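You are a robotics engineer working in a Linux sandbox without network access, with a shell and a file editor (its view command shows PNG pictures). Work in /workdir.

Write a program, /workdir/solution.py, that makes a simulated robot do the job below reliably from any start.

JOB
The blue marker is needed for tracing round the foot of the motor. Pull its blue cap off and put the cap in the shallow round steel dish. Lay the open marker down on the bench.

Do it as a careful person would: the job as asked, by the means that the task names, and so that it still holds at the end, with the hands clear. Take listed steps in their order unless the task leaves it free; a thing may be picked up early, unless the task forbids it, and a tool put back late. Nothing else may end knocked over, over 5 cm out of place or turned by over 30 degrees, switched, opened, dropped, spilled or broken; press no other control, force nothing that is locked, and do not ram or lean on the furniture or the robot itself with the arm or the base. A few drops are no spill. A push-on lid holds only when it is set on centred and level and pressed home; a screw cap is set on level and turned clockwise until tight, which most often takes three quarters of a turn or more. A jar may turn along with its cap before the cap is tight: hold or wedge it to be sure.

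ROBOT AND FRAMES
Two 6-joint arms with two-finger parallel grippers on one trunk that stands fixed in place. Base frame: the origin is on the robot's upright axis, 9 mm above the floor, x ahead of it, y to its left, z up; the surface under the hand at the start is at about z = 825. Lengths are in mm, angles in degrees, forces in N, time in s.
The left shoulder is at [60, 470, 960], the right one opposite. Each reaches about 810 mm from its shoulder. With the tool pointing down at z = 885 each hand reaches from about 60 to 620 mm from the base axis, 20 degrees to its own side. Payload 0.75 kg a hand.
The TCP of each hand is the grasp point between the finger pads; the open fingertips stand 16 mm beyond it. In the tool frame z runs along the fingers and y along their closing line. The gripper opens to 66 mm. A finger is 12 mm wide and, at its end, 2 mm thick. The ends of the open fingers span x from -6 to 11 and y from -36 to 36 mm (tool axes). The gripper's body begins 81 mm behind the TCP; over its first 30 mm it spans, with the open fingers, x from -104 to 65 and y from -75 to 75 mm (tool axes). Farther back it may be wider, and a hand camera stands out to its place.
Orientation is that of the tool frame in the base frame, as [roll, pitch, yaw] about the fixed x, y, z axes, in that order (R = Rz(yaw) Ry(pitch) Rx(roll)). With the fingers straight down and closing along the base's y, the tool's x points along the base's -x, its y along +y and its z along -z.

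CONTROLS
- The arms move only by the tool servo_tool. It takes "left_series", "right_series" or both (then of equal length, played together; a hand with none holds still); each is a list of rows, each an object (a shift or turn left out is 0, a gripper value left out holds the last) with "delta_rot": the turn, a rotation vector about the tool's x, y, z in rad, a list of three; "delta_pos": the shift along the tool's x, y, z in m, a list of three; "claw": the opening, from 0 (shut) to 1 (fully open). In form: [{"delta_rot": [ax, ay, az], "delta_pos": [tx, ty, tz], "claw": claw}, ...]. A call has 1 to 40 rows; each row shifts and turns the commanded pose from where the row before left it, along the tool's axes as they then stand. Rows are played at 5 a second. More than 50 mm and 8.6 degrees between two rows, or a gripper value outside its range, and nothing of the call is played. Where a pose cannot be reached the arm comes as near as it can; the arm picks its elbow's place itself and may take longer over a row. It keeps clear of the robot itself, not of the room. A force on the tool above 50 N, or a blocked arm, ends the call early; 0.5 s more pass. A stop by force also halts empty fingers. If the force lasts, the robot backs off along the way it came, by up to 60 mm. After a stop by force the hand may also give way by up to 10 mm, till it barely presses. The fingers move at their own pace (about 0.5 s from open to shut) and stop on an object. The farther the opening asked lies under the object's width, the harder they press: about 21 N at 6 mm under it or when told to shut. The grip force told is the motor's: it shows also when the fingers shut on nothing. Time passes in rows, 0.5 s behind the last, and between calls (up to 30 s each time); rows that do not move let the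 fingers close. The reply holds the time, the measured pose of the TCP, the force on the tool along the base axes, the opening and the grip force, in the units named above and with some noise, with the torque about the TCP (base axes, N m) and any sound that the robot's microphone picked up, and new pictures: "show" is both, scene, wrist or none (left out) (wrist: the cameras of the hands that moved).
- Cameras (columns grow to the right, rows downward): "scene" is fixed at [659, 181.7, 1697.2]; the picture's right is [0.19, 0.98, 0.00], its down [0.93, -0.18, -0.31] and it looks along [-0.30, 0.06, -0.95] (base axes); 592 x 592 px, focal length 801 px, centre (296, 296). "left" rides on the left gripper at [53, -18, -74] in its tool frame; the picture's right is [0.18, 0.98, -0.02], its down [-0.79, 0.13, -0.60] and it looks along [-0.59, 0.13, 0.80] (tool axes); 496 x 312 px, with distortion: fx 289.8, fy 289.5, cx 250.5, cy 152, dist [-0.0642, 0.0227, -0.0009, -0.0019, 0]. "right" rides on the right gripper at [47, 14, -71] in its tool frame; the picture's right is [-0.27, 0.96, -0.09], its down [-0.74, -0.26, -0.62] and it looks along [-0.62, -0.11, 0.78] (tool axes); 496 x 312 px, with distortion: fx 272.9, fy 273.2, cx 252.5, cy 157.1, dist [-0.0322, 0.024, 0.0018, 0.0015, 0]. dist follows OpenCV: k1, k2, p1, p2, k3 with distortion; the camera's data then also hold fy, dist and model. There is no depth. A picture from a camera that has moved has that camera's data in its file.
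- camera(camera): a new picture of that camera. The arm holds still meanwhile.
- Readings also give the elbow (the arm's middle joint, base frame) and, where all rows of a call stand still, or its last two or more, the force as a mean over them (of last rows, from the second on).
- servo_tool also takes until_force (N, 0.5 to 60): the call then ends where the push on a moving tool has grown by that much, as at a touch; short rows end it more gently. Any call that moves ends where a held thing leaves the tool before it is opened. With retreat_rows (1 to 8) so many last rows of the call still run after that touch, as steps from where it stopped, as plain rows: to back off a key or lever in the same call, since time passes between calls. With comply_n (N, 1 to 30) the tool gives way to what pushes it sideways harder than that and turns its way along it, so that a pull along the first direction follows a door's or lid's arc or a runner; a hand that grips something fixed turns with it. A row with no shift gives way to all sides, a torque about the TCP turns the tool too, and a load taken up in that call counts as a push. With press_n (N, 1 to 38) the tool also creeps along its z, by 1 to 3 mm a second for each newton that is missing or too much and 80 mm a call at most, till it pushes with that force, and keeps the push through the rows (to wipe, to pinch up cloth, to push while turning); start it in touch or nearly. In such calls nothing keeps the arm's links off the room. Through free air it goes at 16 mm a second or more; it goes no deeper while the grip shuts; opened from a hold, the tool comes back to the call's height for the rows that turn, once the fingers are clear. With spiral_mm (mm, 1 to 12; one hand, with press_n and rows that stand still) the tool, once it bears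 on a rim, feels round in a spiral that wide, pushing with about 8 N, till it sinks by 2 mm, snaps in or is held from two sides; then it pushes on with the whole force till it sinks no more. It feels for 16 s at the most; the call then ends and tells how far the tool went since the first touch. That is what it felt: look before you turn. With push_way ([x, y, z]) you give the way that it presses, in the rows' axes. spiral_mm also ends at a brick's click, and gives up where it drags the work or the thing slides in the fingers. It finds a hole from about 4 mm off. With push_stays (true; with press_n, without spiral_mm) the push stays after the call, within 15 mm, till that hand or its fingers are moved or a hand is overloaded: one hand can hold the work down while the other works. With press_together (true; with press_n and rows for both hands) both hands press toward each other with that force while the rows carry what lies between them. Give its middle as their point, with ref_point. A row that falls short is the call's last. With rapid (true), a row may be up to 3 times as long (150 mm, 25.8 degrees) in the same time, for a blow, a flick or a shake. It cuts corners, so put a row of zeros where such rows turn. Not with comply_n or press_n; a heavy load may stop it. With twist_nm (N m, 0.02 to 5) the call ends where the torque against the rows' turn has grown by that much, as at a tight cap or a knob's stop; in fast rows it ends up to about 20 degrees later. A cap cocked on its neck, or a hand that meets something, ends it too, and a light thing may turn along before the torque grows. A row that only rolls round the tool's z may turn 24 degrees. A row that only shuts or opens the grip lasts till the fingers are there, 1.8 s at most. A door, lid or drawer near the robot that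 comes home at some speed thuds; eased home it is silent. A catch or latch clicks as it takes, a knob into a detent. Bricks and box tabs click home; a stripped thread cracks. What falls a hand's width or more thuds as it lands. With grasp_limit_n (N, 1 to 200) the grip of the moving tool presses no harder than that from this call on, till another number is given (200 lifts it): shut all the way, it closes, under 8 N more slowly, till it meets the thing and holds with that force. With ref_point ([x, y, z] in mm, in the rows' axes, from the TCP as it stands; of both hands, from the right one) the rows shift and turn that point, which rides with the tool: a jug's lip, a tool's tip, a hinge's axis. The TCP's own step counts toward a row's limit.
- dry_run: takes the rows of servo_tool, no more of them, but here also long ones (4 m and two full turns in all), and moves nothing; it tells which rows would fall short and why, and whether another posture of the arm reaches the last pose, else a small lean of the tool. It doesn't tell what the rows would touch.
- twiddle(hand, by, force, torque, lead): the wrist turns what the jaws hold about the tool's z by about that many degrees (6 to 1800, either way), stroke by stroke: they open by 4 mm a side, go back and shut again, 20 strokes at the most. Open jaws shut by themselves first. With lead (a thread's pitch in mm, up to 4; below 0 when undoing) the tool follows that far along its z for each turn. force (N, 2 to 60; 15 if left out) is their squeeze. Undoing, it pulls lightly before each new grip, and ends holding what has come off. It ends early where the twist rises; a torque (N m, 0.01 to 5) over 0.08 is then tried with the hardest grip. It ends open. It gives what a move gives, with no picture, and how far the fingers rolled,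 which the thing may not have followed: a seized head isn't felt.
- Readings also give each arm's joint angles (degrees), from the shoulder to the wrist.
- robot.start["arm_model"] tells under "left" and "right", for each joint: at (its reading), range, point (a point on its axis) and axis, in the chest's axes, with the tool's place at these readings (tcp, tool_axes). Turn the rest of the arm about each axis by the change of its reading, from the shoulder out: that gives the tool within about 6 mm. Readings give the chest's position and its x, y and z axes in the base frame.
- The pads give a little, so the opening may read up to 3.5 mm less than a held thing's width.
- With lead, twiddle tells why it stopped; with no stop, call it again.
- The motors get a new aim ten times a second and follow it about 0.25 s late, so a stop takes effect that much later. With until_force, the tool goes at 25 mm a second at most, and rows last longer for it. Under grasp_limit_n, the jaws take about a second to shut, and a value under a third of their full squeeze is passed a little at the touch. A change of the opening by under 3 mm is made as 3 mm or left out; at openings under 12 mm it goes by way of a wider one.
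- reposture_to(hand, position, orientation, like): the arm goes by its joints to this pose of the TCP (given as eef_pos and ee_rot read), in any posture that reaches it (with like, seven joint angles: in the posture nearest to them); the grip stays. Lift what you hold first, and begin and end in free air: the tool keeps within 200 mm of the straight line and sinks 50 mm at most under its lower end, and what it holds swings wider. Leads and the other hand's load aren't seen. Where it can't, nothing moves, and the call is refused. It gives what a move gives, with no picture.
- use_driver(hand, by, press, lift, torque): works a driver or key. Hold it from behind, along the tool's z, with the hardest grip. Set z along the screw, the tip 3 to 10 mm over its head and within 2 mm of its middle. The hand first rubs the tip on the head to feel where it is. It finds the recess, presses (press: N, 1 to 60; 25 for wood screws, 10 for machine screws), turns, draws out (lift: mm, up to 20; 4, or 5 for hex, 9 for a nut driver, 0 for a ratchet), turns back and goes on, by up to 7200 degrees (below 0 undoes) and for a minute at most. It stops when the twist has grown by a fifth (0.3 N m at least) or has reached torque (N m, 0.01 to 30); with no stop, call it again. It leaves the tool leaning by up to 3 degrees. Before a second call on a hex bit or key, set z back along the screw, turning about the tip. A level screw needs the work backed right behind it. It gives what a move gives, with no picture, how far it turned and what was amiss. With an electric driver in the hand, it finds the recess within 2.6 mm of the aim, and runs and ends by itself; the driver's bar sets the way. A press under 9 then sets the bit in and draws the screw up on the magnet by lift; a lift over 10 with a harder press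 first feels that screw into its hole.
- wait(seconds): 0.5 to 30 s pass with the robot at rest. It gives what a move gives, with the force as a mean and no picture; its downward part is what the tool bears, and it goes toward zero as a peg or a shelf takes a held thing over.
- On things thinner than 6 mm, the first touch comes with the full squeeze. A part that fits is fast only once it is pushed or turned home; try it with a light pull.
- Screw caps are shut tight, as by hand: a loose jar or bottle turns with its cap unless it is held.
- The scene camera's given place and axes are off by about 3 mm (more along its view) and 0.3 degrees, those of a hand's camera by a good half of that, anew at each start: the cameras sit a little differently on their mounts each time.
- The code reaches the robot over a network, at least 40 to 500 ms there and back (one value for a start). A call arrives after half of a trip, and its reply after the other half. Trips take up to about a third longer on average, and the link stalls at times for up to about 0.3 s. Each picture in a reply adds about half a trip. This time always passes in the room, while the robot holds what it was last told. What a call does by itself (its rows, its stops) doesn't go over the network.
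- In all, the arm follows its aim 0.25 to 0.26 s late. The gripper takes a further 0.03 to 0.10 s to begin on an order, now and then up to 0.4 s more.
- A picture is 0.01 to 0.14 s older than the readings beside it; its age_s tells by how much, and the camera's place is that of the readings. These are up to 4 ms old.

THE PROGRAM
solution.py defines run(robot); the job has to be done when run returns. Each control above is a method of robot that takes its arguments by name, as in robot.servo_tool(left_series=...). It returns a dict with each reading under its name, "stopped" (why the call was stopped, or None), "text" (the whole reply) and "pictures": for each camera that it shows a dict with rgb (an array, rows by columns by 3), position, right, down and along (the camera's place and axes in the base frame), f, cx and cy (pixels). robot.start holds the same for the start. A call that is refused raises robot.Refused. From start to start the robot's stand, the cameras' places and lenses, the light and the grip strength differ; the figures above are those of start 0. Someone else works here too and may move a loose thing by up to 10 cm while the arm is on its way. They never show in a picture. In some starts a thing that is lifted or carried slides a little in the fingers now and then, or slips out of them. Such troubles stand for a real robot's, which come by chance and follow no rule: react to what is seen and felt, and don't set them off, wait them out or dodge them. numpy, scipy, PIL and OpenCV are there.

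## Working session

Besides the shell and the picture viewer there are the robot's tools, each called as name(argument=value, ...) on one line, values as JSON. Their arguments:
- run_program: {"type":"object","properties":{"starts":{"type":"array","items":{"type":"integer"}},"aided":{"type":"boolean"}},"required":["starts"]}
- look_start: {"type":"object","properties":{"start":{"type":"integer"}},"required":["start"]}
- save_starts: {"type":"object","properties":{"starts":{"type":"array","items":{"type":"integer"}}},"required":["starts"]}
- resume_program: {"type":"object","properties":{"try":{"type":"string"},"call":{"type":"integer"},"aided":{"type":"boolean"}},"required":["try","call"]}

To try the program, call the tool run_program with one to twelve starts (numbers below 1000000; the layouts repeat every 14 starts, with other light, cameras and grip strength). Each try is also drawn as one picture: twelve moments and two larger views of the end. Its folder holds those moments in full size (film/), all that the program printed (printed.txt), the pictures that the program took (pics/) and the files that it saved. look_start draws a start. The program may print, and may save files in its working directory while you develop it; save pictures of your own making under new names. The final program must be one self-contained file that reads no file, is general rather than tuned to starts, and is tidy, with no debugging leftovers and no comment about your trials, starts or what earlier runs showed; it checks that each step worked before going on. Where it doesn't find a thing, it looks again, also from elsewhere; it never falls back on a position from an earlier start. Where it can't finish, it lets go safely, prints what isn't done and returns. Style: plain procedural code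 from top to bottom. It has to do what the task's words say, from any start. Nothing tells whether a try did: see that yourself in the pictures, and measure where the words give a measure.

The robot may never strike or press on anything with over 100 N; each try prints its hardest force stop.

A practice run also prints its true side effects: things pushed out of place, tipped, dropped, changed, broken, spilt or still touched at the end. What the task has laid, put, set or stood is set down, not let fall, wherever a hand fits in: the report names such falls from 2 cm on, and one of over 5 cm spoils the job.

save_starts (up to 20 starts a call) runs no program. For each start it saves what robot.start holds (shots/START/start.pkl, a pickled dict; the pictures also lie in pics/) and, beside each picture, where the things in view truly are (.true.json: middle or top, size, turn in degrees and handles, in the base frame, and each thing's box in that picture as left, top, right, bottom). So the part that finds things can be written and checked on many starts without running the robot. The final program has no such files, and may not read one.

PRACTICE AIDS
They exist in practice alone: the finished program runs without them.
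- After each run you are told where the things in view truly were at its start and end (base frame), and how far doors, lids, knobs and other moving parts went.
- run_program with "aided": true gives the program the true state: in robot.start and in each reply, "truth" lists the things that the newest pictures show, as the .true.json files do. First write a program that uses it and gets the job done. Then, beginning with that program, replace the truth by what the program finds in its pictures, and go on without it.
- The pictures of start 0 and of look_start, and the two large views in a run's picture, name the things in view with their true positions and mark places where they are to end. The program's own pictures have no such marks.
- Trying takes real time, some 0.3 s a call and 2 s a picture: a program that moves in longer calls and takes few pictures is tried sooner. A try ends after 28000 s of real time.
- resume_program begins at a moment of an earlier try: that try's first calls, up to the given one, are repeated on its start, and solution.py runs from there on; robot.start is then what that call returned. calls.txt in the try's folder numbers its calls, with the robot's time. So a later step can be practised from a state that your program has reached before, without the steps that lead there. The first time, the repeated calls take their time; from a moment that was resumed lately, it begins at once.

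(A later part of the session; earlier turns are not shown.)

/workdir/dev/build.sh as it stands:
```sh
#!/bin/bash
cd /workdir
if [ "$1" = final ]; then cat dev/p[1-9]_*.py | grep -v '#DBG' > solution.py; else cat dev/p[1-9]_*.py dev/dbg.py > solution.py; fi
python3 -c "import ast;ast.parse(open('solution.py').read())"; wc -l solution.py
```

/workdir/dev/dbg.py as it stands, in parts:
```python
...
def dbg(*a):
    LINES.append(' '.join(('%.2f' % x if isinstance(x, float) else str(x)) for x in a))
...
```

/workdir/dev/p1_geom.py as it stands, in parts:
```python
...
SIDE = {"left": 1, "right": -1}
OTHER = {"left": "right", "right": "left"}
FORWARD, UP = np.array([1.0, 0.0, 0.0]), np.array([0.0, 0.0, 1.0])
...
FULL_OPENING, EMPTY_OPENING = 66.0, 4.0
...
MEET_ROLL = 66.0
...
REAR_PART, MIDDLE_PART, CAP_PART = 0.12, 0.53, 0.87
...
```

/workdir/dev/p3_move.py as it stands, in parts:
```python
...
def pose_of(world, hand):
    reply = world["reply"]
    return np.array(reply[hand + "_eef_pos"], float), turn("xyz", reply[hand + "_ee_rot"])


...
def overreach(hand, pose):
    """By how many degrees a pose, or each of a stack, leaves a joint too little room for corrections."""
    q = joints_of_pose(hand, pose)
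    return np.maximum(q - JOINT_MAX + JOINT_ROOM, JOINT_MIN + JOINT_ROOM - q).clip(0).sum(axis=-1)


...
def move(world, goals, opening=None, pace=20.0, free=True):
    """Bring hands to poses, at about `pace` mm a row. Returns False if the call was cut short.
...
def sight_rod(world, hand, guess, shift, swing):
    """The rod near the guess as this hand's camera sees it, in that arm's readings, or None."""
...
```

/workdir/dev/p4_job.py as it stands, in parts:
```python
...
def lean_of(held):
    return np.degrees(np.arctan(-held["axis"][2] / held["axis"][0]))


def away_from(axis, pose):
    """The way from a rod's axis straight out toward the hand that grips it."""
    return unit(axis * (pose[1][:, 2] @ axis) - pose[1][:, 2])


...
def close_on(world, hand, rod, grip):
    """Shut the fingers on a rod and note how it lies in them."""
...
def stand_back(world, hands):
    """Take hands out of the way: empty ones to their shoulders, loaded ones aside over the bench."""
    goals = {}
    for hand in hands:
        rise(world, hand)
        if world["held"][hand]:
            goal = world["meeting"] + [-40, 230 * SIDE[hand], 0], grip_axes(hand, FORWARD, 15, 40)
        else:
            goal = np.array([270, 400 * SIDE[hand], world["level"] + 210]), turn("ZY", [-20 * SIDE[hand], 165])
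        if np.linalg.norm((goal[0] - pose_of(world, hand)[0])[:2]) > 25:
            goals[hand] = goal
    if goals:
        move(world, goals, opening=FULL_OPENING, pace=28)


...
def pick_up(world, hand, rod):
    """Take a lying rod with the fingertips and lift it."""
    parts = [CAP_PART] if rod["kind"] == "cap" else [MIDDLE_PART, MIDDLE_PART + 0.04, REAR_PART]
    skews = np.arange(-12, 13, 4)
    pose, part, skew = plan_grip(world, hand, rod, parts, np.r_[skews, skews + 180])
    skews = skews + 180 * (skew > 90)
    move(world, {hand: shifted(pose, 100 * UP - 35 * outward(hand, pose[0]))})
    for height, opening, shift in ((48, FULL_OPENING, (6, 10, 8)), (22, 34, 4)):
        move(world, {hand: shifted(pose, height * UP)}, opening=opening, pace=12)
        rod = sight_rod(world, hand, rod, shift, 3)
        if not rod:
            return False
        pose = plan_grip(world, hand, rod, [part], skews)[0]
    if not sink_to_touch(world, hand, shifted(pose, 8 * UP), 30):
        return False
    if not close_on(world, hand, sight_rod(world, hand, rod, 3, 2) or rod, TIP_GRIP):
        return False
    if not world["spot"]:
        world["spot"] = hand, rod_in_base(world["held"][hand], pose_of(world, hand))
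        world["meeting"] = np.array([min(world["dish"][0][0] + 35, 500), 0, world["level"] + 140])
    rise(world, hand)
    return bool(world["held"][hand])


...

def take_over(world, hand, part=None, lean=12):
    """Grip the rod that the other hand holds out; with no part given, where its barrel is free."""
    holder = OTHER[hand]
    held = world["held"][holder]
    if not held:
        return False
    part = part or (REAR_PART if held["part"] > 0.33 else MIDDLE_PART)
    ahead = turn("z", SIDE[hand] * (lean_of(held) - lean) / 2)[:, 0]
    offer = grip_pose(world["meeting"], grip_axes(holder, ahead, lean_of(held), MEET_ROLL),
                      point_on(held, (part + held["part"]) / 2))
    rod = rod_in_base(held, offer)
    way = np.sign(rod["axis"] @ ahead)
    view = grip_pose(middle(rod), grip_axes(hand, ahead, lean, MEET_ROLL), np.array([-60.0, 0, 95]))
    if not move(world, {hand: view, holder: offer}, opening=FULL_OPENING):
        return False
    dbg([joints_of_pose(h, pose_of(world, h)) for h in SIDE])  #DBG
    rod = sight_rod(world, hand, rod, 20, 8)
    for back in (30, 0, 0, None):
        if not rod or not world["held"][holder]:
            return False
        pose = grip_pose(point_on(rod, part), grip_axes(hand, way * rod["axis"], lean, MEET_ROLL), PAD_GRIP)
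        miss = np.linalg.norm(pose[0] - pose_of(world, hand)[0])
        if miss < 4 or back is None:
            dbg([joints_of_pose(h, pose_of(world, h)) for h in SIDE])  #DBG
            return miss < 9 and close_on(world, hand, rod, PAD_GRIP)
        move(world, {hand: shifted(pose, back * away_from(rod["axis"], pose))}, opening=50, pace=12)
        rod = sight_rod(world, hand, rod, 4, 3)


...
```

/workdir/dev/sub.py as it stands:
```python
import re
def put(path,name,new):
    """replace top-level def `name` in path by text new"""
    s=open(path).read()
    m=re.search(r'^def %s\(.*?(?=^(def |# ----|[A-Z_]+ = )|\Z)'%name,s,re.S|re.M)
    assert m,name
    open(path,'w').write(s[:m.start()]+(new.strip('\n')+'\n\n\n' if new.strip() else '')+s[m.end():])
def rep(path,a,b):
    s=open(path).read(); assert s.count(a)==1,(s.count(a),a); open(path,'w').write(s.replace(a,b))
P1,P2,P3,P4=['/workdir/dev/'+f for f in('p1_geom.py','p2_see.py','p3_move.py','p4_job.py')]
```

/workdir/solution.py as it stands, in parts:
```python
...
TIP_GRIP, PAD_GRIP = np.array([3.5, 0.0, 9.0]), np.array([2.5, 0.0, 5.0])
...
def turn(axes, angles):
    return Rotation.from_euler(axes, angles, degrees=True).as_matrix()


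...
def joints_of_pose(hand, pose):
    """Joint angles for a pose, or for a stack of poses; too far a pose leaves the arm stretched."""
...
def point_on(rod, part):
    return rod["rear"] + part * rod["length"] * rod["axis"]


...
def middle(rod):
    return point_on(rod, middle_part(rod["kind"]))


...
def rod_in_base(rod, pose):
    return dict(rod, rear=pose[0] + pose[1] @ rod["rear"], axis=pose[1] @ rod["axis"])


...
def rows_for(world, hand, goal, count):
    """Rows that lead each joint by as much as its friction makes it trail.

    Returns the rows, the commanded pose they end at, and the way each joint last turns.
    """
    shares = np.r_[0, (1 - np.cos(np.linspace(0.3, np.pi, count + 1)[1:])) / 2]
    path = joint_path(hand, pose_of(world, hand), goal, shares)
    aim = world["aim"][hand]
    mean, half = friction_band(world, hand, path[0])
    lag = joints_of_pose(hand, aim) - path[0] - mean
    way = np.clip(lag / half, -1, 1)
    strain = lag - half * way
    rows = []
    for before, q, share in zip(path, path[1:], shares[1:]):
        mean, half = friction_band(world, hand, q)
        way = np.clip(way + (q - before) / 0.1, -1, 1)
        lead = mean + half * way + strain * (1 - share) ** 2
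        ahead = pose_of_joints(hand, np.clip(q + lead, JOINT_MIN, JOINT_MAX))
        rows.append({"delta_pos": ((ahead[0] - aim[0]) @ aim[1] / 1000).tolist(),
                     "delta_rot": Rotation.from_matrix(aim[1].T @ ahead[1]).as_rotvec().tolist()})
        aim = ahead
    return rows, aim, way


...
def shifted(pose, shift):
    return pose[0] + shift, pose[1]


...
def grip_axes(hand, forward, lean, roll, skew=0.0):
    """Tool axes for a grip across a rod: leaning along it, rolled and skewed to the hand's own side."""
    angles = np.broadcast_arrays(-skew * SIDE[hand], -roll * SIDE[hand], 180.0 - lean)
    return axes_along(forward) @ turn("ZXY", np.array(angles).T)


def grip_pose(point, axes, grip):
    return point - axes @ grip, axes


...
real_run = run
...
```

```bash
cd /workdir && cat > dev/brief.py <<'E'
import sys,re
for d in sys.argv[1:]:
    print('==',d)
    for l in open(d+'/dbg.txt'):
        if re.match(r'(STEP|held|LOST|sight none|two views|  TEXT|  dish|\[array)',l) or 'CUT' in l: print(re.sub(' +',' ',l.rstrip())[:170])
E
python3 dev/brief.py runs/010_start4 runs/010_start8; sed 's/  */ /g' runs/010_start8/dbg.txt | grep -v '^ truth' | sed 's/ F \[.*//' | cut -c1-130 | sed -n '9,32p;50,90p'
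```

```text
== runs/010_start4
STEP pulling the cap off
two views 136.68 11.16
two views 137.06 11.72
 dish [527. 385. 963.8] 72.50 0.22
held left 0.54 off [0.9 0.9 0.9] lean 39.93
[array([-38.6, 26.7, 77.7, -78.9, 21.8, 11.8]), array([ 41.2, 5.9, 100.6, 68.3, 21.3, 8.8])]
[array([-38.6, 26.8, 77.7, -78.9, 21.8, 11.8]), array([47.6, 19.9, 88. , 61. , 9.6, 15.1])]
held right 0.11 off [-0.4 -0.8 -1.7] lean 12.73
[array([-34.2, 8. , 98.3, -72.6, 40.5, 3.1]), array([39.9, 20.7, 86.2, 73.6, 35.2, -1.8])]
[array([-32.4, 41.5, 50. , -58.7, 49.6, -19.4]), array([39.9, 20.7, 86.1, 73.6, 35.3, -1.7])]
held left 0.87 off [-0.1 -1.3 -0.6] lean 12.12
 TEXT ['heard: pop']
STEP putting the cap in the dish
 dish None None 0.08
 dish [527. 385. 963.8] 73.50 0.15
 dish [527. 385. 963.8] 73.50 0.15
 dish [537. 383. 963.8] 72.50 0.17
 dish [527. 383. 963.8] 72.50 0.10
STEP laying the open marker down
[array([-37. , 7.9, 100.8, -78.1, 30.4, 10.3]), array([40. , 22.5, 83.5, 69.9, 29.4, 3.9])]
[array([-37.1, 32.2, 67.2, -59.9, 31.1, -14. ]), array([40.1, 22.5, 83.5, 69.9, 29.3, 3.9])]
held left 0.51 off [ 0.1 -1.4 0.1] lean 22.42
== runs/010_start8
STEP pulling the cap off
two views 122.93 14.23
two views 123.61 11.94
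 dish [397. 21. 845.7] 73.50 0.20
held right 0.56 off [ 5.1 -2.1 5.6] lean 39.04
[array([ -56.7, 6.1, 126.8, -162.5, 20.2, 81.8]), array([ 47.7, 24.2, 110.1, 150.8, 28. , -84.2])]
[array([ -44.7, 29.1, 96.1, -119.4, 18.6, 36.6]), array([ 47.7, 24.1, 110.2, 150.9, 28. , -84.3])]
held left 0.90 off [-0.3 -0.5 -1.5] lean 12.49
 TEXT ['heard: pop']
STEP putting the cap in the dish
 dish [405. 23. 845.7] 73.50 0.14
 dish [397. 21. 845.7] 73.50 0.20
 dish [401. 17. 845.7] 73.50 0.19
 dish [391. 19. 845.7] 73.50 0.18
STEP laying the open marker down
#5 t10 r [538.3 -75.5 927.4] err [-1.3 1.3 -1.8] lag [-0.1 -0. -0.8 -0.3 0.1 0.1]
 loose marker [([611.0, -9.0, 797.0], 121, [1.0, 0.95])]
two views 123.61 11.94
 fit#6 r marker [614. -7.2 793.7] moved [0. 0. 0.] head 8.7 dip 2.7 share 1.00 tool [-64.9 2.3 153.6] [-84. -52. 17.]
 dish [397. 21. 845.7] 73.50 0.20
plan right lean 40 roll 9 skew 12 part 0.53 cost 23 room 8 over 0.0
#7 t13 r [587.9 -31.5 902.8] err [-0.7 -0.3 -2.1] lag [ 0.1 -0.1 0.1 -0.4 -0.4 0.5]
#8 t15 r [614.8 -9.2 850.8] err [-0.1 0.7 -0.2] lag [-0.2 -0.3 -0.3 0.1 -0.3 0.1]
 fit#9 r marker [609.5 3.6 794.9] moved [-4.5 10.8 1.2] head 10.1 dip 2.6 share 1.00 tool [39. 5.1 41.6] [-77. -18. 61.]
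plan right lean 40 roll 12 skew 12 part 0.53 cost 28 room 6 over 0.3
#10 t18 r [610.6 1.2 825.8] err [-0.4 -0.2 -1.6] lag [-0.1 -0.3 0.2 -0.1 -0.5 -0.1]
 fit#11 r marker [608.9 5.2 795.3] moved [-0.6 1.6 0.5] head 10.0 dip 3.1 share 1.00 tool [19.4 -1.5 21.8] [-78. -20. 59.]
plan right lean 40 roll 12 skew 12 part 0.53 cost 28 room 6 over 0.2
#12 t20 r [609.9 2.8 812.3] err [0.9 0.8 2.9] lag [ 0.1 -0.2 0.6 -0.3 -0.7 0.4]
#13 t21 r [609.9 2.8 805.8] err [2. 2.1 9.7] lag [ 0.1 0.4 0.4 -0.7 -0.3 0.8]
#14 t23 r [609.9 2.8 799.3] err [ 2.7 3.2 16.1] lag [ 0.1 0.9 0.3 -0. -0.3 0.2]
 fit#15 r marker [608.7 6.1 796.4] moved [-0.2 1. 1.1] head 10.2 dip 2.8 share 0.99 tool [15.8 -2.2 11. ] [-76. -21. 62.]
opening right 0 13.90 30.80 [613.2 4.8 813.4] None
held right 0.56 off [ 5.1 -2.1 5.6] lean 39.04
#17 t27 r [608.6 0.9 858.7] err [-0.5 0.5 0.4] lag [ 0. -2.7 0. 0.4 -0. -0.5]
#18 t29 r [577.8 -24.7 918.7] err [ 0.9 -0.8 0.2] lag [ 0.2 -2.5 0. -0.1 -0.3 0.2]
#19 t34 l [312.5 46.8 966.4] err [ 0.7 -0.8 2. ] lag [-0.1 0.5 -0.8 -0.1 0.1 -0.1]
#19 t34 r [412.7 -13.3 937.4] err [ 1.2 -0.2 -1.9] lag [ 0.1 -2. 0.2 0.1 -0. -0.1]
[array([ -56.7, 6.1, 126.8, -162.5, 20.2, 81.8]), array([ 47.7, 24.2, 110.1, 150.8, 28. , -84.2])]
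plan left lean 12 roll 0 skew 0 part 0.90 cost 0 room 35 over 0.0
#31 t57 l [387.9 45.1 913.7] err [-1. 0.1 -0.5] lag [ 0.2 0.7 -1.6 -0.2 0.4 -0.1]
#32 t59 l [409.3 17.4 883.2] err [ 0.7 -0.3 -0.7] lag [ 0.1 0.7 -1.7 -0.3 0.8 0.4]
#35 t62 l [409.3 17.4 853.2] err [-0.4 1.1 -3.2] lag [ 0.1 0.6 -0.6 -0.3 0.3 0.1]
#36 t63 l [409.3 17.4 848.1] err [ 2.7 -2.1 0. ] lag [ 0. 0.3 -1.1 -0.4 0.3 0.3]
#37 t64 l [409.3 17.4 842.9] err [ 0.5 0.2 -1.5] lag [-0.1 0.5 -0.3 -0.3 0.2 0.4]
#38 t66 l [409.3 17.4 837.8] err [ 0.7 -0.1 3.5] lag [-0.2 0.9 0. -0.3 -0.4 0.4]
#39 t68 l [409.3 17.4 832.6] err [ 1.5 -2.3 8.7] lag [-0.1 1.3 0.2 -0.4 -0.3 0.4]
opening left 27.31 27.10 0.00 [412.7 15.8 841.7] None
#41 t71 l [388.2 47.4 918.7] err [-2.1 0.4 -0.4] lag [-0. -2. -0.3 -0.4 0.3 0.2]
#42 t73 l [365.5 74.2 983.7] err [-1.4 0.6 -0.3] lag [ 0.1 -1.8 -0.3 -0.1 0.1 0.1]
 dish [401. 17. 845.7] 73.50 0.19
 dish [391. 19. 845.7] 73.50 0.18
 scene says (array([391. , 19. , 845.7]), np.float64(73.5))
 fit#45 l cap [411.6 20.7 824.5] moved [ 6.6 -2.3 0.8] head -49.7 dip 1.2 share 1.00 tool [ 13.2 3.1 161.8] [-97. 4. 23.]
STEP laying the open marker down
#46 t78 l [ 270. 400. 1003.7] err [0.8 0.3 1.5] lag [-0.4 -0.5 0. 0.3 0.1 -0.5]
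plan right lean 44 roll 12 skew 0 part 0.56 cost 34 room 5 over 0.2
#47 t82 r [586.7 -18. 913.7] err [ 0.5 -0.3 2. ] lag [ 0.2 -0.2 -0.4 -0.7 -0.3 0.3]
#48 t84 r [613.3 4.8 862.7] err [-1.7 0.2 -0.1] lag [ 0. 0.2 -1.5 0.6 0.3 -0.8]
#49 t86 r [613.3 4.8 832.7] err [-1.7 -1.3 -5.5] lag [-0.1 -0.3 -0.1 -0.8 -0.9 0.7]
#50 t88 r [613.3 4.8 826.1] err [-0.7 -0.4 -2.6] lag [-0.1 -0.2 0.2 -0.7 -0.5 0.7]
#51 t89 r [613.3 4.8 819.6] err [-0.8 -0.5 -3.3] lag [-0. -0.3 0.3 -0.7 -0.7 0.7]
#52 t91 r [613.3 4.8 813. ] err [-0.2 -0.3 0.5] lag [-0. 0.1 0.1 -0.7 -0.5 0.7]
#53 t92 r [613.3 4.8 806.4] err [1. 0.8 6.9] lag [ 0. 0.5 0.3 -0.6 -0.5 0.7]
opening right 27.31 27.40 0.00 [612.4 9.7 814.9] None
#55 t96 r [607.9 5.8 858.7] err [0.9 0.1 0. ] lag [ 0. -3.2 1.1 -0.3 -0.8 0. ]
#56 t98 r [578.6 -20.3 918.7] err [-1.3 -1.1 -0.5] lag [ 0.1 -2.5 0.2 -0.2 -0.4 -0.1]
#57 t101 r [527.8 -63.2 923.7] err [2.1 2.5 1.6] lag [-0.1 -0.3 -0.1 -0.2 -0.1 -0. ]
 loose barrel [([612.0, -9.0, 794.0], 124, [1.0, 0.93])]
#59 t106 r [ 270. -400. 1003.7] err [-0.8 0. -1.3] lag [-0. -0.6 0.1 -0.1 0.1 0.1]
```

View /workdir/runs/010_start8/film.png

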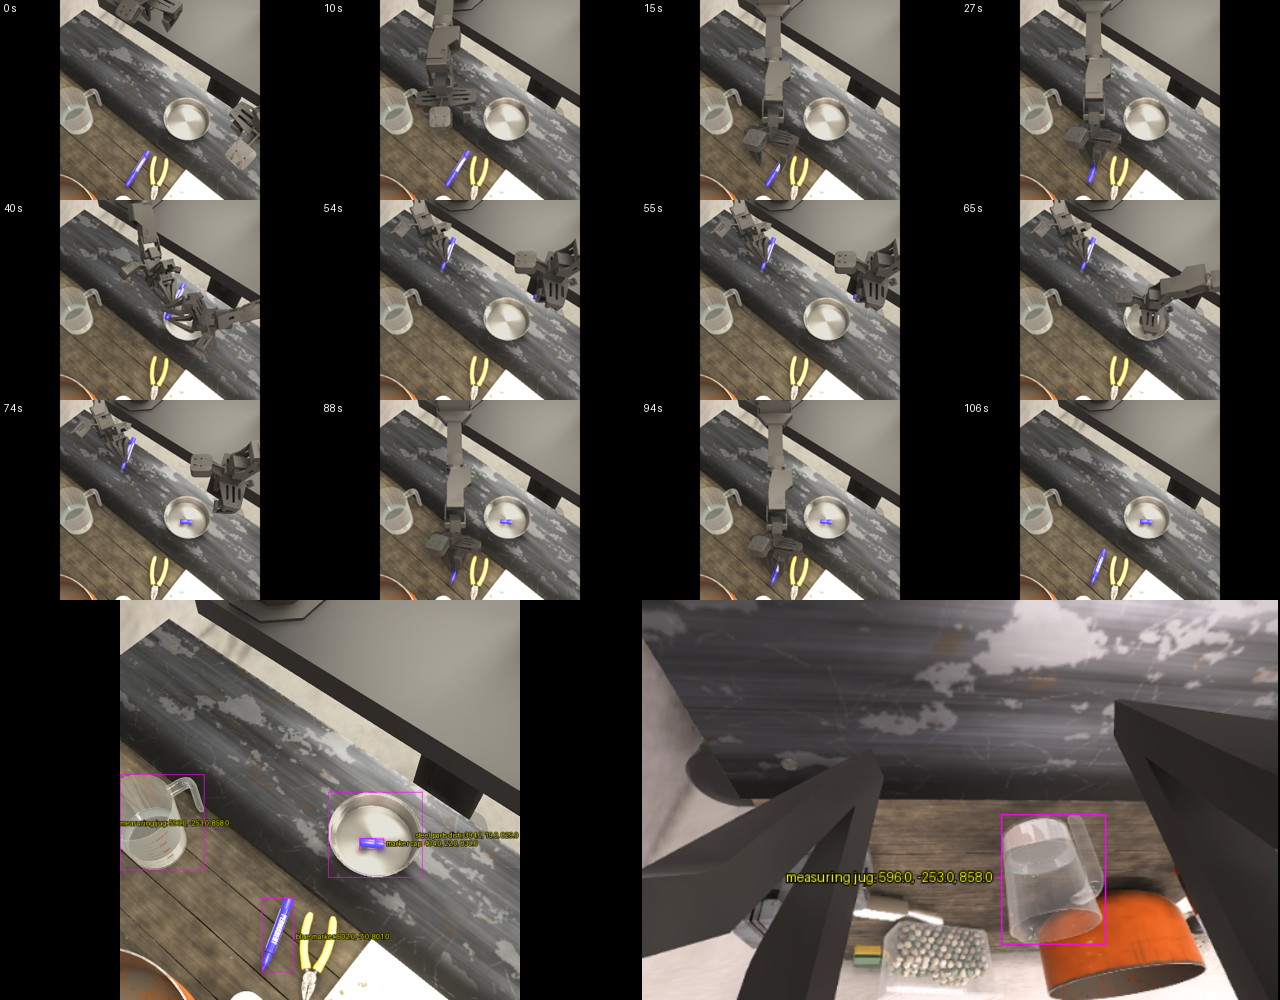

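```bash
cd /workdir && cat > dev/plan3.py <<'E'
import sys;sys.path.insert(0,'/workdir')
from solution import *
def conf(meet,hl,hp,part,lean,roll=66,L=130,dh=0):
    hand,holder='left','right'
    ax=np.array([-np.cos(np.radians(hl)),0,np.sin(np.radians(hl))]);held=dict(kind='marker',axis=ax,rear=TIP_GRIP-hp*L*ax,length=L)
    ahead=turn('z',(hl-lean)/2+dh)[:,0]
    offer=grip_pose(meet,grip_axes(holder,ahead,hl,roll),point_on(held,(part+hp)/2));rod=rod_in_base(held,offer)
    A=grip_axes(hand,ahead,lean,roll)
    P=[(holder,offer),(hand,grip_pose(middle(rod),A,np.array([-60.,0,95]))),(hand,grip_pose(point_on(rod,part),A,PAD_GRIP))]
    if part>.8: P+=[(holder,shifted(offer,-45*ahead)),(hand,shifted(P[2][1],45*ahead))]
    q=np.array([joints_of_pose(h,p) for h,p in P])
    return 'q3>%3d q4<%3d q5>%2d'%(q[:,2].min(),np.abs(q[:,3]).max(),q[:,4].min())
for lean in (12,4):
  print(lean)
  for x,z in ((400,940),(430,940),(460,935),(490,935),(445,1045),(475,1045),(500,1045),(500,1020),(520,1020)):
    m=np.array([x,0,z])
    print(x,z,' | '.join([conf(m,40,.55,.12,lean),conf(m,lean,.12,.87,12),conf(m,lean,.12,.53,24),conf(m,40,.55,.87,12)]))
E
python3 dev/plan3.py; python3 - <<'E'
import json
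for s in range(14):
    T={}
    for c in ('scene','left','right'):
        T.update({t['name']:t for t in json.load(open(f'/workdir/shots/{s}/pics/000_{c}.true.json'))['things']})
    m=T['blue marker']['centre'];print(s,m,[(n[:9],[int(a-b) for a,b in zip(T[n]['centre'][:2],(m[0],0))],int(T[n]['foot_top_z'][1]-m[2]),int(T[n]['yaw'])) for n in ('measuring jug','spray can cap','cordless drill','orange tumbler bowl') if n in T])
E
```

```text
12
400 940 q3>105 q4<154 q5>19 | q3> 83 q4<130 q5>28 | q3>101 q4<133 q5>25 | q3> 99 q4<178 q5>19
430 940 q3>100 q4<142 q5>19 | q3> 74 q4<122 q5>29 | q3> 95 q4<125 q5>26 | q3> 93 q4<164 q5>19
460 935 q3> 94 q4<134 q5>20 | q3> 65 q4<116 q5>31 | q3> 89 q4<119 q5>27 | q3> 86 q4<155 q5>20
490 935 q3> 87 q4<124 q5>20 | q3> 53 q4<109 q5>32 | q3> 82 q4<113 q5>28 | q3> 78 q4<147 q5>20
445 1045 q3> 91 q4< 97 q5>13 | q3> 60 q4< 84 q5>26 | q3> 85 q4< 85 q5>24 | q3> 82 q4<131 q5> 7
475 1045 q3> 84 q4< 89 q5>16 | q3> 48 q4< 81 q5>29 | q3> 78 q4< 82 q5>27 | q3> 74 q4<119 q5>11
500 1045 q3> 78 q4< 82 q5>19 | q3> 33 q4< 78 q5>31 | q3> 71 q4< 80 q5>30 | q3> 67 q4<110 q5>14
500 1020 q3> 80 q4< 92 q5>18 | q3> 39 q4< 85 q5>31 | q3> 73 q4< 87 q5>29 | q3> 70 q4<122 q5>13
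520 1020 q3> 75 q4< 86 q5>20 | q3> 17 q4< 82 q5>32 | q3> 67 q4< 85 q5>31 | q3> 63 q4<115 q5>15
4
400 940 q3>104 q4<137 q5>21 | q3> 78 q4<118 q5>30 | q3> 99 q4<122 q5>28 | q3> 99 q4<178 q5>19
430 940 q3> 98 q4<129 q5>22 | q3> 70 q4<112 q5>32 | q3> 93 q4<115 q5>30 | q3> 93 q4<164 q5>19
460 935 q3> 92 q4<122 q5>23 | q3> 59 q4<106 q5>34 | q3> 86 q4<111 q5>31 | q3> 86 q4<155 q5>20
490 935 q3> 85 q4<114 q5>24 | q3> 46 q4<100 q5>35 | q3> 79 q4<105 q5>33 | q3> 78 q4<147 q5>20
445 1045 q3> 89 q4< 92 q5>19 | q3> 55 q4< 80 q5>31 | q3> 82 q4< 83 q5>31 | q3> 82 q4<131 q5> 7
475 1045 q3> 82 q4< 85 q5>23 | q3> 40 q4< 77 q5>34 | q3> 75 q4< 81 q5>33 | q3> 74 q4<119 q5>11
500 1045 q3> 76 q4< 80 q5>25 | q3> 11 q4< 75 q5>37 | q3> 67 q4< 78 q5>36 | q3> 67 q4<110 q5>14
500 1020 q3> 78 q4< 88 q5>24 | q3> 26 q4< 80 q5>36 | q3> 70 q4< 84 q5>35 | q3> 70 q4<122 q5>13
520 1020 q3> 73 q4< 83 q5>26 | q3> 11 q4< 78 q5>38 | q3> 64 q4< 82 q5>37 | q3> 63 q4<115 q5>15
0 [594.0, 347.0, 815.0] [('measuring', [71, 30], 133, 154), ('spray can', [81, 407], 126, -174)]
1 [561.0, 17.0, 800.0] [('measuring', [9, -312], 136, 127), ('spray can', [77, 77], 122, -172)]
2 [620.0, -40.0, 790.0] [('measuring', [103, -292], 136, 120), ('spray can', [95, 51], 123, -145)]
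3 [685.0, 274.0, 919.0] []
4 [754.0, 368.0, 900.0] []
5 [624.0, -44.0, 791.0] [('measuring', [-34, -324], 122, 164), ('spray can', [102, 21], 123, -166)]
6 [635.0, 132.0, 902.0] [('measuring', [36, -168], 145, 170), ('spray can', [79, 209], 137, -166)]
7 [607.0, -36.0, 803.0] [('measuring', [20, -373], 132, 164), ('spray can', [98, 52], 122, -151)]
8 [600.0, -6.0, 801.0] [('measuring', [-4, -253], 123, 165), ('spray can', [113, 52], 122, 131)]
9 [752.0, -392.0, 896.0] []
10 [593.0, 26.0, 799.0] [('measuring', [20, -249], 126, 124), ('spray can', [104, 82], 124, -161)]
11 [634.0, 186.0, 911.0] [('spray can', [95, 259], 139, -156)]
12 [616.0, 41.0, 790.0] [('spray can', [96, 102], 122, -148)]
13 [600.0, 54.0, 804.0] [('spray can', [69, 124], 122, -164)]
```

```bash
cd /workdir/dev && python3 - <<'E'
from sub import *
put(P4,'take_over','''
def plan_meeting(world, hand, part, lean):
    """Where the other hand is to hold its rod out, and from where this one first looks at it.

    The rod points ahead between the hands, turned so that neither wrist has to be straight.
    """
    holder = OTHER[hand]
    held = world["held"][holder]
    plans = []
    for swing, shift in itertools.product(range(-8, 25, 4), (0, 15, -15, 30)):
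        ahead = turn("z", SIDE[hand] * swing)[:, 0]
        offer = grip_pose(world["meeting"] + shift * FORWARD, grip_axes(holder, ahead, lean_of(held), MEET_ROLL),
                          point_on(held, (part + held["part"]) / 2))
        rod, axes = rod_in_base(held, offer), grip_axes(hand, ahead, lean, MEET_ROLL)
        view = grip_pose(point_on(rod, 0.4 + 0.25 * part), axes, np.array([-52.0, 0, 95]))
        grip = grip_pose(point_on(rod, part), axes, PAD_GRIP)
        cost = sum(3 * overreach(each, pose) + max(0, 27 - joints_of_pose(each, pose)[4]) ** 2 / 10
                   for each, pose in ((holder, offer), (hand, view), (hand, grip)))
        plans.append((cost + overreach(hand, shifted(grip, 50 * ahead)) + abs(shift) / 5 + abs(swing) / 20, offer, view))
    return min(plans, key=lambda plan: plan[0])[1:]


def take_over(world, hand, part=None, lean=10):
    """Grip the rod that the other hand holds out; with no part given, where its barrel is free."""
    holder = OTHER[hand]
    held = world["held"][holder]
    if not held:
        return False
    part = part or (REAR_PART if held["part"] > 0.33 else MIDDLE_PART)
    offer, view = plan_meeting(world, hand, part, lean)
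    if not move(world, {hand: view, holder: offer}, opening=FULL_OPENING):
        return False
    dbg([joints_of_pose(h, pose_of(world, h)).astype(int) for h in SIDE])  #DBG
    rod = sight_rod(world, hand, rod_in_base(held, offer), 20, 8)
    for back in (30, 0, 0, None):
        if not rod or not world["held"][holder]:
            return False
        axes = grip_axes(hand, np.sign(rod["axis"][0]) * rod["axis"], lean, MEET_ROLL)
        pose = grip_pose(point_on(rod, part), axes, PAD_GRIP)
        miss = np.linalg.norm(pose[0] - pose_of(world, hand)[0])
        if miss < 4 or back is None:
            return miss < 9 and close_on(world, hand, rod, PAD_GRIP)
        move(world, {hand: shifted(pose, back * away_from(rod["axis"], pose))}, opening=50, pace=12)
        rod = sight_rod(world, hand, rod, 4, 3)
''')
rep(P4,'min(world["dish"][0][0] + 35, 500)','np.clip(world["dish"][0][0] + 45, 445, 495)')
rep(P4,'[-40, 230 * SIDE[hand], 0]','[-40, 230 * SIDE[hand], 30]')
E
cd .. && bash dev/build.sh
```

```text
929 solution.py
```

run_program(starts=[0,1,3,5,6,7], aided=true)

```text
start 0: the program ran to its end; ended at 134 s after 80 calls; force stops 0; side effects: none; picture: runs/011_start0/film.png
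truly, at the start (base frame, mm): blue marker middle [594.0, 347.0, 815.0], turned 96.0 degrees; steel parts dish middle [385.0, 389.0, 844.0], turned -99.0 degrees; yellow pliers middle [587.0, 421.0, 814.0], turned -155.0 degrees; pliers handle middle [581.0, 394.0, 814.0], turned to 0.0 degrees (shut 0.0, open 32.0); measuring jug middle [665.0, 30.0, 877.0], turned 154.0 degrees; spray can cap middle [675.0, 407.0, 920.0], turned -174.0 degrees; spray button middle [675.0, 407.0, 925.0], slid to -0.0 (shut 0.0, open 3.0); thin drill bit middle [591.0, 606.0, 826.0], turned 85.0 degrees; wide-head screw middle [583.0, 641.0, 828.0], turned 138.0 degrees; cutting oil can middle [675.0, 407.0, 861.0], turned -174.0 degrees; marker cap middle [643.0, 351.0, 815.0], turned 96.0 degrees
truly, at the end (base frame, mm): blue marker middle [584.0, 340.0, 815.0], turned 93.0 degrees; marker cap middle [370.0, 396.0, 845.0], turned 73.0 degrees; steel parts dish middle [387.0, 393.0, 844.0], turned -100.0 degrees; yellow pliers middle [587.0, 421.0, 814.0], turned -155.0 degrees; pliers handle middle [581.0, 394.0, 814.0], turned to 0.0 degrees (shut 0.0, open 32.0); vice screw bar middle [622.0, -344.0, 852.0], turned to 0.0 degrees (shut 0.0, open 200.0); vice jaw middle [626.0, -272.0, 875.0], slid to -0.0 (shut 0.0, open 78.0); spray can cap middle [675.0, 407.0, 920.0], turned -174.0 degrees; spray button middle [675.0, 407.0, 925.0], slid to -0.0 (shut 0.0, open 3.0); cutting oil can middle [675.0, 407.0, 861.0], turned -174.0 degrees
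truly, parts that move: pliers handle turns from 0 (shut) to 32 (open) degrees: 0 at the start, 0 to 0 on the way, 0 at the end; spray button slides from 0 (shut) to 3 (open) mm: -0 at the start, -0 to -0 on the way, -0 at the end; vice jaw slides from 0 (shut) to 78 (open) mm: -0 at the start, -0 to -0 on the way, -0 at the end; drill torque collar turns from 0 (shut) to 300 (open) degrees: 120 at the start, 120 to 120 on the way, 120 at the end; drill chuck turns from 0 (shut) to 1440 (open) degrees: 1172.4 at the start, 1172.4 to 1172.4 on the way, 1172.4 at the end; vice screw bar turns from 0 (shut) to 200 (open) degrees: 0 at the start, 0 to 0 on the way, 0 at the end
Done.

start 1: the program ran to its end; ended at 148 s after 78 calls; force stops 0; side effects: none; picture: runs/011_start1/film.png
truly, at the start (base frame, mm): blue marker middle [561.0, 17.0, 800.0], turned 97.0 degrees; steel parts dish middle [365.0, 5.0, 829.0], turned -109.0 degrees; yellow pliers middle [552.0, 88.0, 799.0], turned -153.0 degrees; pliers handle middle [548.0, 63.0, 799.0], turned to 0.0 degrees (shut 0.0, open 32.0); spray can cap middle [638.0, 77.0, 901.0], turned -172.0 degrees; spray button middle [638.0, 77.0, 906.0], slid to -0.0 (shut 0.0, open 3.0); measuring jug middle [570.0, -312.0, 864.0], turned 127.0 degrees; thin drill bit middle [552.0, 267.0, 811.0], turned 87.0 degrees; wide-head screw middle [543.0, 300.0, 812.0], turned 139.0 degrees; cutting oil can middle [638.0, 77.0, 845.0], turned -172.0 degrees; marker cap middle [608.0, 23.0, 800.0], turned 97.0 degrees; slim screw middle [610.0, 307.0, 811.0], turned -167.0 degrees; drill battery middle [680.0, 197.0, 844.0], turned -146.0 degrees
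truly, at the end (base frame, mm): blue marker middle [550.0, 11.0, 800.0], turned 90.0 degrees; measuring jug middle [570.0, -312.0, 864.0], turned 127.0 degrees; vice jaw middle [608.0, -577.0, 858.0], slid to -0.0 (shut 0.0, open 75.0); marker cap middle [356.0, -3.0, 830.0], turned 32.0 degrees
truly, parts that move: pliers handle turns from 0 (shut) to 32 (open) degrees: 0 at the start, 0 to 0 on the way, 0 at the end; spray button slides from 0 (shut) to 3 (open) mm: -0 at the start, -0 to -0 on the way, -0 at the end; vice jaw slides from 0 (shut) to 75 (open) mm: -0 at the start, -0 to -0 on the way, -0 at the end; drill trigger slides from 0 (shut) to 7 (open) mm: -0 at the start, -0 to -0 on the way, -0 at the end; drill direction switch slides from -4 (shut) to 4 (open) mm: 3.7 at the start, 3.7 to 3.7 on the way, 3.7 at the end; drill battery release key turns from 0 (shut) to 12 (open) degrees: -0 at the start, -0 to -0 on the way, -0 at the end
Done.

start 3: the program ran to its end; ended at 148 s after 78 calls; force stops 0; side effects: none; picture: runs/011_start3/film.png
truly, at the start (base frame, mm): blue marker middle [685.0, 274.0, 919.0], turned 105.0 degrees; steel parts dish middle [470.0, 249.0, 954.0], turned -99.0 degrees; yellow pliers middle [664.0, 353.0, 918.0], turned -145.0 degrees; pliers handle middle [663.0, 324.0, 918.0], turned to 0.0 degrees (shut 0.0, open 32.0)
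truly, at the end (base frame, mm): blue marker middle [676.0, 274.0, 920.0], turned 107.0 degrees; steel parts dish middle [469.0, 247.0, 954.0], turned -99.0 degrees; marker cap middle [474.0, 243.0, 955.0], turned 68.0 degrees; yellow pliers middle [664.0, 353.0, 918.0], turned -145.0 degrees; thin drill bit middle [635.0, 556.0, 931.0], turned 95.0 degrees; pliers handle middle [663.0, 324.0, 918.0], turned to 0.0 degrees (shut 0.0, open 32.0)
truly, parts that move: pliers handle turns from 0 (shut) to 32 (open) degrees: 0 at the start, 0 to 0 on the way, 0 at the end; drill battery release key turns from 0 (shut) to 12 (open) degrees: -0 at the start, -0 to -0 on the way, -0 at the end; spray button slides from 0 (shut) to 3 (open) mm: -0 at the start, -0 to -0 on the way, -0 at the end; vice jaw slides from 0 (shut) to 86 (open) mm: 0 at the start, 0 to 0 on the way, 0 at the end; drill direction switch slides from -4 (shut) to 4 (open) mm: 4.3 at the start, 4.3 to 4.3 on the way, 4.3 at the end
Done.

start 5: the program ran to its end; ended at 63 s after 44 calls; force stops 0; side effects: none; picture: runs/011_start5/film.png
truly, at the start (base frame, mm): blue marker middle [624.0, -44.0, 791.0], turned 95.0 degrees; steel parts dish middle [427.0, -36.0, 819.0], turned -107.0 degrees; thin drill bit middle [626.0, 208.0, 802.0], turned 84.0 degrees; yellow pliers middle [619.0, 28.0, 790.0], turned -156.0 degrees; wide-head screw middle [619.0, 242.0, 804.0], turned 137.0 degrees; pliers handle middle [613.0, 3.0, 790.0], turned to 0.0 degrees (shut 0.0, open 32.0); measuring jug middle [590.0, -324.0, 848.0], turned 164.0 degrees; short screw middle [636.0, 340.0, 803.0], turned -53.0 degrees; slim screw middle [686.0, 245.0, 803.0], turned -170.0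 degrees; spray can cap middle [726.0, 21.0, 893.0], turned -166.0 degrees; marker cap middle [672.0, -40.0, 791.0], turned 95.0 degrees; cutting oil can middle [726.0, 21.0, 836.0], turned -166.0 degrees
truly, at the end (base frame, mm): blue marker middle [416.0, -216.0, 808.0], turned 109.0 degrees; marker cap middle [461.0, -200.0, 808.0], turned 109.0 degrees; measuring jug middle [590.0, -324.0, 848.0], turned 164.0 degrees; short screw middle [636.0, 340.0, 803.0], turned -53.0 degrees; steel parts dish middle [427.0, -36.0, 819.0], turned -107.0 degrees; wide-head screw middle [619.0, 242.0, 804.0], turned 137.0 degrees
truly, parts that move: pliers handle turns from 0 (shut) to 32 (open) degrees: 0 at the start, 0 to 0 on the way, 0 at the end; spray button slides from 0 (shut) to 3 (open) mm: -0 at the start, -0 to -0 on the way, -0 at the end; drill trigger slides from 0 (shut) to 8 (open) mm: -0 at the start, -0 to -0 on the way, -0 at the end; drill chuck turns from 0 (shut) to 1440 (open) degrees: 1172.4 at the start, 1172.4 to 1172.4 on the way, 1172.4 at the end; drill battery release key turns from 0 (shut) to 12 (open) degrees: -0 at the start, -0 to -0 on the way, -0 at the end; drill torque collar turns from 0 (shut) to 300 (open) degrees: 120 at the start, 120 to 120 on the way, 120 at the end
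A move was refused: row 1 steps farther than a row can; nothing moved
A move was refused: row 1 steps farther than a row can; nothing moved
A move was refused: row 1 steps farther than a row can; nothing moved
A move was refused: row 1 steps farther than a row can; nothing moved
A move was refused: row 1 steps farther than a row can; nothing moved
A move was refused: row 1 steps farther than a row can; nothing moved
A move was refused: row 1 steps farther than a row can; nothing moved
A move was refused: row 1 steps farther than a row can; nothing moved
A move was refused: row 1 steps farther than a row can; nothing moved
A move was refused: row 1 steps farther than a row can; nothing moved
A move was refused: row 1 steps farther than a row can; nothing moved
A move was refused: row 1 steps farther than a row can; nothing moved
A move was refused: row 1 steps farther than a row can; nothing moved
A move was refused: row 1 steps farther than a row can; nothing moved
Not done: pulling the cap off; putting the cap in the dish; laying the open marker down

start 6: the program ran to its end; ended at 133 s after 78 calls; force stops 0; side effects: none; picture: runs/011_start6/film.png
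truly, at the start (base frame, mm): blue marker middle [635.0, 132.0, 902.0], turned 104.0 degrees; steel parts dish middle [411.0, 131.0, 936.0], turned -84.0 degrees; yellow pliers middle [616.0, 210.0, 901.0], turned -147.0 degrees; pliers handle middle [615.0, 182.0, 901.0], turned to 0.0 degrees (shut 0.0, open 32.0); measuring jug middle [671.0, -168.0, 970.0], turned 170.0 degrees; thin drill bit middle [593.0, 411.0, 914.0], turned 93.0 degrees; spray can cap middle [714.0, 209.0, 1016.0], turned -166.0 degrees; spray button middle [714.0, 209.0, 1022.0], slid to -0.0 (shut 0.0, open 3.0); cutting oil can middle [714.0, 209.0, 953.0], turned -166.0 degrees; marker cap middle [688.0, 144.0, 902.0], turned 104.0 degrees
truly, at the end (base frame, mm): blue marker middle [627.0, 138.0, 902.0], turned 91.0 degrees; steel parts dish middle [411.0, 131.0, 936.0], turned -84.0 degrees; marker cap middle [413.0, 121.0, 937.0], turned 43.0 degrees; thin drill bit middle [593.0, 411.0, 914.0], turned 93.0 degrees; yellow pliers middle [619.0, 216.0, 901.0], turned -153.0 degrees
truly, parts that move: pliers handle turns from 0 (shut) to 32 (open) degrees: 0 at the start, 0 to 0 on the way, 0 at the end; spray button slides from 0 (shut) to 3 (open) mm: -0 at the start, -0 to -0 on the way, -0 at the end; drill battery release key turns from 0 (shut) to 12 (open) degrees: -0 at the start, -0 to -0 on the way, -0 at the end; drill torque collar turns from 0 (shut) to 300 (open) degrees: 120 at the start, 120 to 120 on the way, 120 at the end; drill chuck turns from 0 (shut) to 1440 (open) degrees: 1172.4 at the start, 1172.4 to 1172.4 on the way, 1172.4 at the end
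Done.

start 7: the program ran to its end; ended at 122 s after 80 calls; force stops 0; side effects: none; picture: runs/011_start7/film.png
truly, at the start (base frame, mm): blue marker middle [607.0, -36.0, 803.0], turned 104.0 degrees; steel parts dish middle [410.0, -65.0, 832.0], turned -91.0 degrees; measuring jug middle [627.0, -373.0, 865.0], turned 164.0 degrees; pliers handle middle [588.0, 8.0, 802.0], turned to 0.0 degrees (shut 0.0, open 32.0); yellow pliers middle [590.0, 34.0, 802.0], turned -146.0 degrees; marker cap middle [654.0, -24.0, 803.0], turned 104.0 degrees; thin drill bit middle [567.0, 212.0, 814.0], turned 94.0 degrees; wide-head screw middle [554.0, 244.0, 815.0], turned 146.0 degrees; spray can cap middle [705.0, 52.0, 904.0], turned -151.0 degrees; spray button middle [705.0, 52.0, 910.0], slid to -0.0 (shut 0.0, open 3.0)
truly, at the end (base frame, mm): blue marker middle [603.0, -29.0, 803.0], turned 112.0 degrees; marker cap middle [392.0, -78.0, 833.0], turned 141.0 degrees; measuring jug middle [627.0, -373.0, 865.0], turned 164.0 degrees; steel parts dish middle [409.0, -61.0, 832.0], turned -92.0 degrees
truly, parts that move: pliers handle turns from 0 (shut) to 32 (open) degrees: 0 at the start, 0 to 0 on the way, 0 at the end; spray button slides from 0 (shut) to 3 (open) mm: -0 at the start, -0 to -0 on the way, -0 at the end; drill battery release key turns from 0 (shut) to 12 (open) degrees: -0 at the start, -0 to -0 on the way, -0 at the end; drill trigger slides from 0 (shut) to 7 (open) mm: -0 at the start, -0 to -0 on the way, -0 at the end; drill torque collar turns from 0 (shut) to 300 (open) degrees: 120 at the start, 120 to 120 on the way, 120 at the end; motor fan turns from 0 (shut) to 360 (open) degrees: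 -0 at the start, -0 to -0 on the way, -0 at the end; black turntable top turns from 0 (shut) to 360 (open) degrees: -0 at the start, -0 to -0 on the way, -0 at the end; drill chuck turns from 0 (shut) to 1440 (open) degrees: 1172.4 at the start, 1172.4 to 1172.4 on the way, 1172.4 at the end
Done.
```

```bash
cd /workdir && sed 's/  */ /g' runs/011_start5/dbg.txt | sed 's/ F \[.*//' | cut -c1-150 | sed -n '12,45p'; python3 dev/brief.py runs/011_start{0,1,3,6,7} | grep -v -e STEP -e array -e 'two views' -e pop | awk '/^ dish/{printf "%s;", $0; next} {print}' | sed 's/ dish//g'
```

```text
 loose marker [([637.0, -35.0, 774.0], 130, [1.0, 0.96])]
two views 125.49 5.38
 fit#6 r marker [630.8 -38.9 780.8] moved [0. 0. 0.] head 3.8 dip -0.0 share 1.00 tool [-69.7 -5.4 146.4] [-80. -56. 22.]
 dish [427. -37. 832.8] 70.50 0.18
plan right lean 40 roll 9 skew 12 part 0.53 cost 23 room 10 over 1.0
 truth rker [624 -44 791] 95/90 cap [672 -40 791] 95/90 dish [427 -36 819] -107/0
#7 t14 r [604. -61.9 889.9] err [-1.4 -1.6 -6.4] lag [ 0.1 -0.1 0. -0.1 -0.8 0. ]
#8 t16 r [632. -40.9 837.9] err [ 0.1 0.6 -0.3] lag [ 0. -0.4 -0.3 -0.7 -0.2 0.5]
 fit#9 r marker [634.1 -47.9 784.6] moved [ 3.3 -8.9 3.8] head 3.8 dip 0.3 share 1.00 tool [ 32.6 -16.2 39.3] [-78. -21. 59.]
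plan right lean 40 roll 6 skew 12 part 0.53 cost 17 room 11 over 0.4
#10 t18 r [635.1 -49.4 815.7] err [-0.7 1.3 -0.5] lag [ 0. -0.1 -0.1 -0.9 -0.2 0.5]
 fit#11 r marker [634.7 -48. 785.8] moved [ 0.6 -0.1 1.2] head 3.4 dip 0.1 share 1.00 tool [18.7 -3.2 22.5] [-76. -22. 61.]
plan right lean 40 roll 6 skew 12 part 0.53 cost 17 room 12 over 0.7
#12 t21 r [635.7 -49.5 802.9] err [ 0.4 -1.7 -1.2] lag [ 0. -0.2 -0.7 0. -0.1 -0.3]
#13 t22 r [635.7 -49.5 796.5] err [ 1.6 -0.1 3.1] lag [ 0. -0.2 -0.1 -0.1 -0.8 0. ]
#14 t24 r [635.7 -49.5 790. ] err [2.3 1.1 9.5] lag [-0.1 0.5 0.1 0.4 -0.4 -0.4]
 fit#15 r marker [635.4 -48.9 787.3] moved [ 0.7 -0.9 1.5] head 3.5 dip -1.0 share 0.96 tool [10. -1. 7.5] [-74. -20. 64.]
 truth rker [623 -44 791] 107/90 cap [669 -30 792] 107/90 dish [427 -36 819] -107/0
opening right 0 13.50 32.80 [639.2 -49.4 798.8] None
held right 0.55 off [ 1.8 -1.1 1.7] lean 40.84
 truth rker [619 -48 840] 107/89 cap [665 -34 841] 107/89 dish [427 -36 819] -107/0
#17 t28 r [634.3 -52.9 845.8] err [ 0.5 -0.1 1.9] lag [ 0.1 -2.9 -0.4 0.1 0.5 -0.5]
 truth rker [588 -72 899] 107/89 cap [634 -58 900] 107/89 dish [427 -36 819] -107/0
#18 t30 r [602.4 -76.5 905.8] err [ 1. -0.8 1.2] lag [ 0.2 -2.6 -0.6 0. 0.3 -0.3]
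STEP pulling the cap off
STEP pulling the cap off
STEP pulling the cap off
STEP pulling the cap off
STEP pulling the cap off
STEP pulling the cap off
STEP pulling the cap off
STEP pulling the cap off
STEP pulling the cap off
STEP pulling the cap off
== runs/011_start0
 [389. 391. 854.5] 76.50 0.24;held left 0.54 off [3.9 6. 6.5] lean 30.98
held right 0.10 off [-0.4 0.4 -2.1] lean 9.97
held left 0.88 off [0.2 1.8 1.2] lean 10.10
 [375. 393. 854.5] 56.50 0.12; [389. 393. 854.5] 76.50 0.24; [393. 397. 854.5] 77.50 0.19; [391. 397. 854.5] 76.50 0.17;held left 0.54 off [-0.6 1.1 -1.2] lean 24.21
== runs/011_start1
 [365. 1. 854.1] 67.50 0.24;held left 0.53 off [2.4 2.2 3.3] lean 32.05
held right 0.11 off [-0.6 -0.8 -3.4] lean 10.63
held left 0.89 off [-0.1 0.8 -0.8] lean 10.03
 [353. -5. 854.1] 68.50 0.19; [365. 1. 854.1] 67.50 0.24; [353. -5. 854.1] 68.50 0.28; [365. 1. 854.1] 67.50 0.20;held left 0.52 off [ 0.3 -0.4 0.6] lean 23.36
== runs/011_start3
 [465. 255. 955.1] 83.50 0.21;held left 0.54 off [ 3.1 -2.8 5.2] lean 31.67
held right 0.13 off [-0.3 -0.8 -1.4] lean 10.38
held left 0.88 off [-0.3 0.4 -1.4] lean 10.46
 [473. 249. 955.1] 88.50 0.14; [465. 255. 955.1] 83.50 0.22; [473. 247. 955.1] 88.50 0.19; [465. 253. 955.1] 84.50 0.20;held left 0.51 off [-0.3 -0.9 -0.7] lean 24.25
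== runs/011_start6
 [405. 127. 947.9] 85.50 0.23;held left 0.54 off [ 2.3 -0.2 3.5] lean 33.21
held right 0.11 off [-0.4 0.5 -1.9] lean 10.20
held left 0.88 off [-0.5 -1.7 -2.9] lean 9.77
 [415. 115. 947.9] 80.50 0.08; [405. 127. 947.9] 85.50 0.20; [419. 123. 947.9] 90.50 0.19; [403. 129. 947.9] 85.50 0.15;held left 0.52 off [ 0. -0.8 0. ] lean 22.29
== runs/011_start7
 [413. -63. 851.2] 67.50 0.27;held right 0.54 off [ 1.8 -9.3 0. ] lean 37.80
held left 0.12 off [-0.4 -1.1 -2.1] lean 10.49
held right 0.88 off [-0.6 -0.5 -3.3] lean 10.08
 [393. -81. 851.2] 50.50 0.09; [413. -63. 851.2] 67.50 0.27; [403. -67. 851.2] 68.50 0.17; [411. -59. 851.2] 68.50 0.18;held right 0.54 off [-1.1 -0.7 -2.3] lean 24.93
```

```bash
cd /workdir && cat > dev/replay.py <<'E'
"""Replay a run's replies through the current solution, then call a hook at call N."""
import pickle,sys
sys.path.insert(0,'/workdir')
import solution as S, numpy as np
class Stop(Exception): pass
def replay(d,n):
    L=pickle.load(open(d+'/log.pkl','rb'))
    class R:
        start=L['start'];k=0
        class Refused(Exception): pass
        def __getattr__(s,name):
            def call(**kw):
                if R.k==n: raise Stop(kw)
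                R.k+=1;return L['replies'][R.k-1]
            return call
    S.dbg_fit=lambda *a:None
    nw=S.new_world;box={}
    def keep(r): box['w']=nw(r);return box['w']
    S.new_world=keep
    try: S.real_run(R())
    except Stop as e: return box['w'],e.args[0]
E
cd dev && python3 - <<'E'
from replay import *
w,kw=replay('/workdir/runs/011_start5',18)
for h,rows in kw.items():
    print(h,len(rows),[(round(np.linalg.norm(r.get('delta_pos',0))*1000),round(np.degrees(np.linalg.norm(r.get('delta_rot',0))),1)) for r in rows[:4]])
offer,view=S.plan_meeting(w,'left',.12,10)
for h,g in (('right',offer),('left',view)):
    print(h,S.joints_of_pose(h,S.pose_of(w,h)),S.joints_of_pose(h,w['aim'][h]),S.joints_of_pose(h,g))
E
head -4 ../runs/011_start5/dbg.txt | cut -c1-200
```

```text
left_series 40 [(18, np.float64(2.8)), (5, np.float64(1.0)), (6, np.float64(1.1)), (7, np.float64(1.3))]
right_series 40 [(4, np.float64(10.3)), (2, np.float64(4.3)), (2, np.float64(5.0)), (2, np.float64(5.7))]
right [ 39.3  44.   61.4 -20.3  35.2  39. ] [ 39.5  41.5  60.7 -20.3  35.5  38.7] [  49.9   33.1   96.8 -152.7   24.1 -127.9]
left [-17.5 -36.8 131.4  -1.2  70.2   2.5] [-17.8 -37.1 131.4  -1.   70.3   2.5] [-29.5  22.6 103.9 -87.9  50.7  33.2]
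STEP pulling the cap off
  truth rker [624 -44 791] 95/90 dish [427 -36 819] -107/0
#1 t3 l [ 270.   400.  1017.7] err [-1.9  0.   1.1] lag [-0.1 -0.3 -0.   0.2  0.1 -0. ] F [10 -5  5] op 66.00 
#1 t3 r [ 270.  -400.  1017.7] err [ 0.7  1.  -0.3] lag [ 0.1 -1.1  0.2 -0.2 -0.2 -0. ] F [11  6  7] op 66.00 
```

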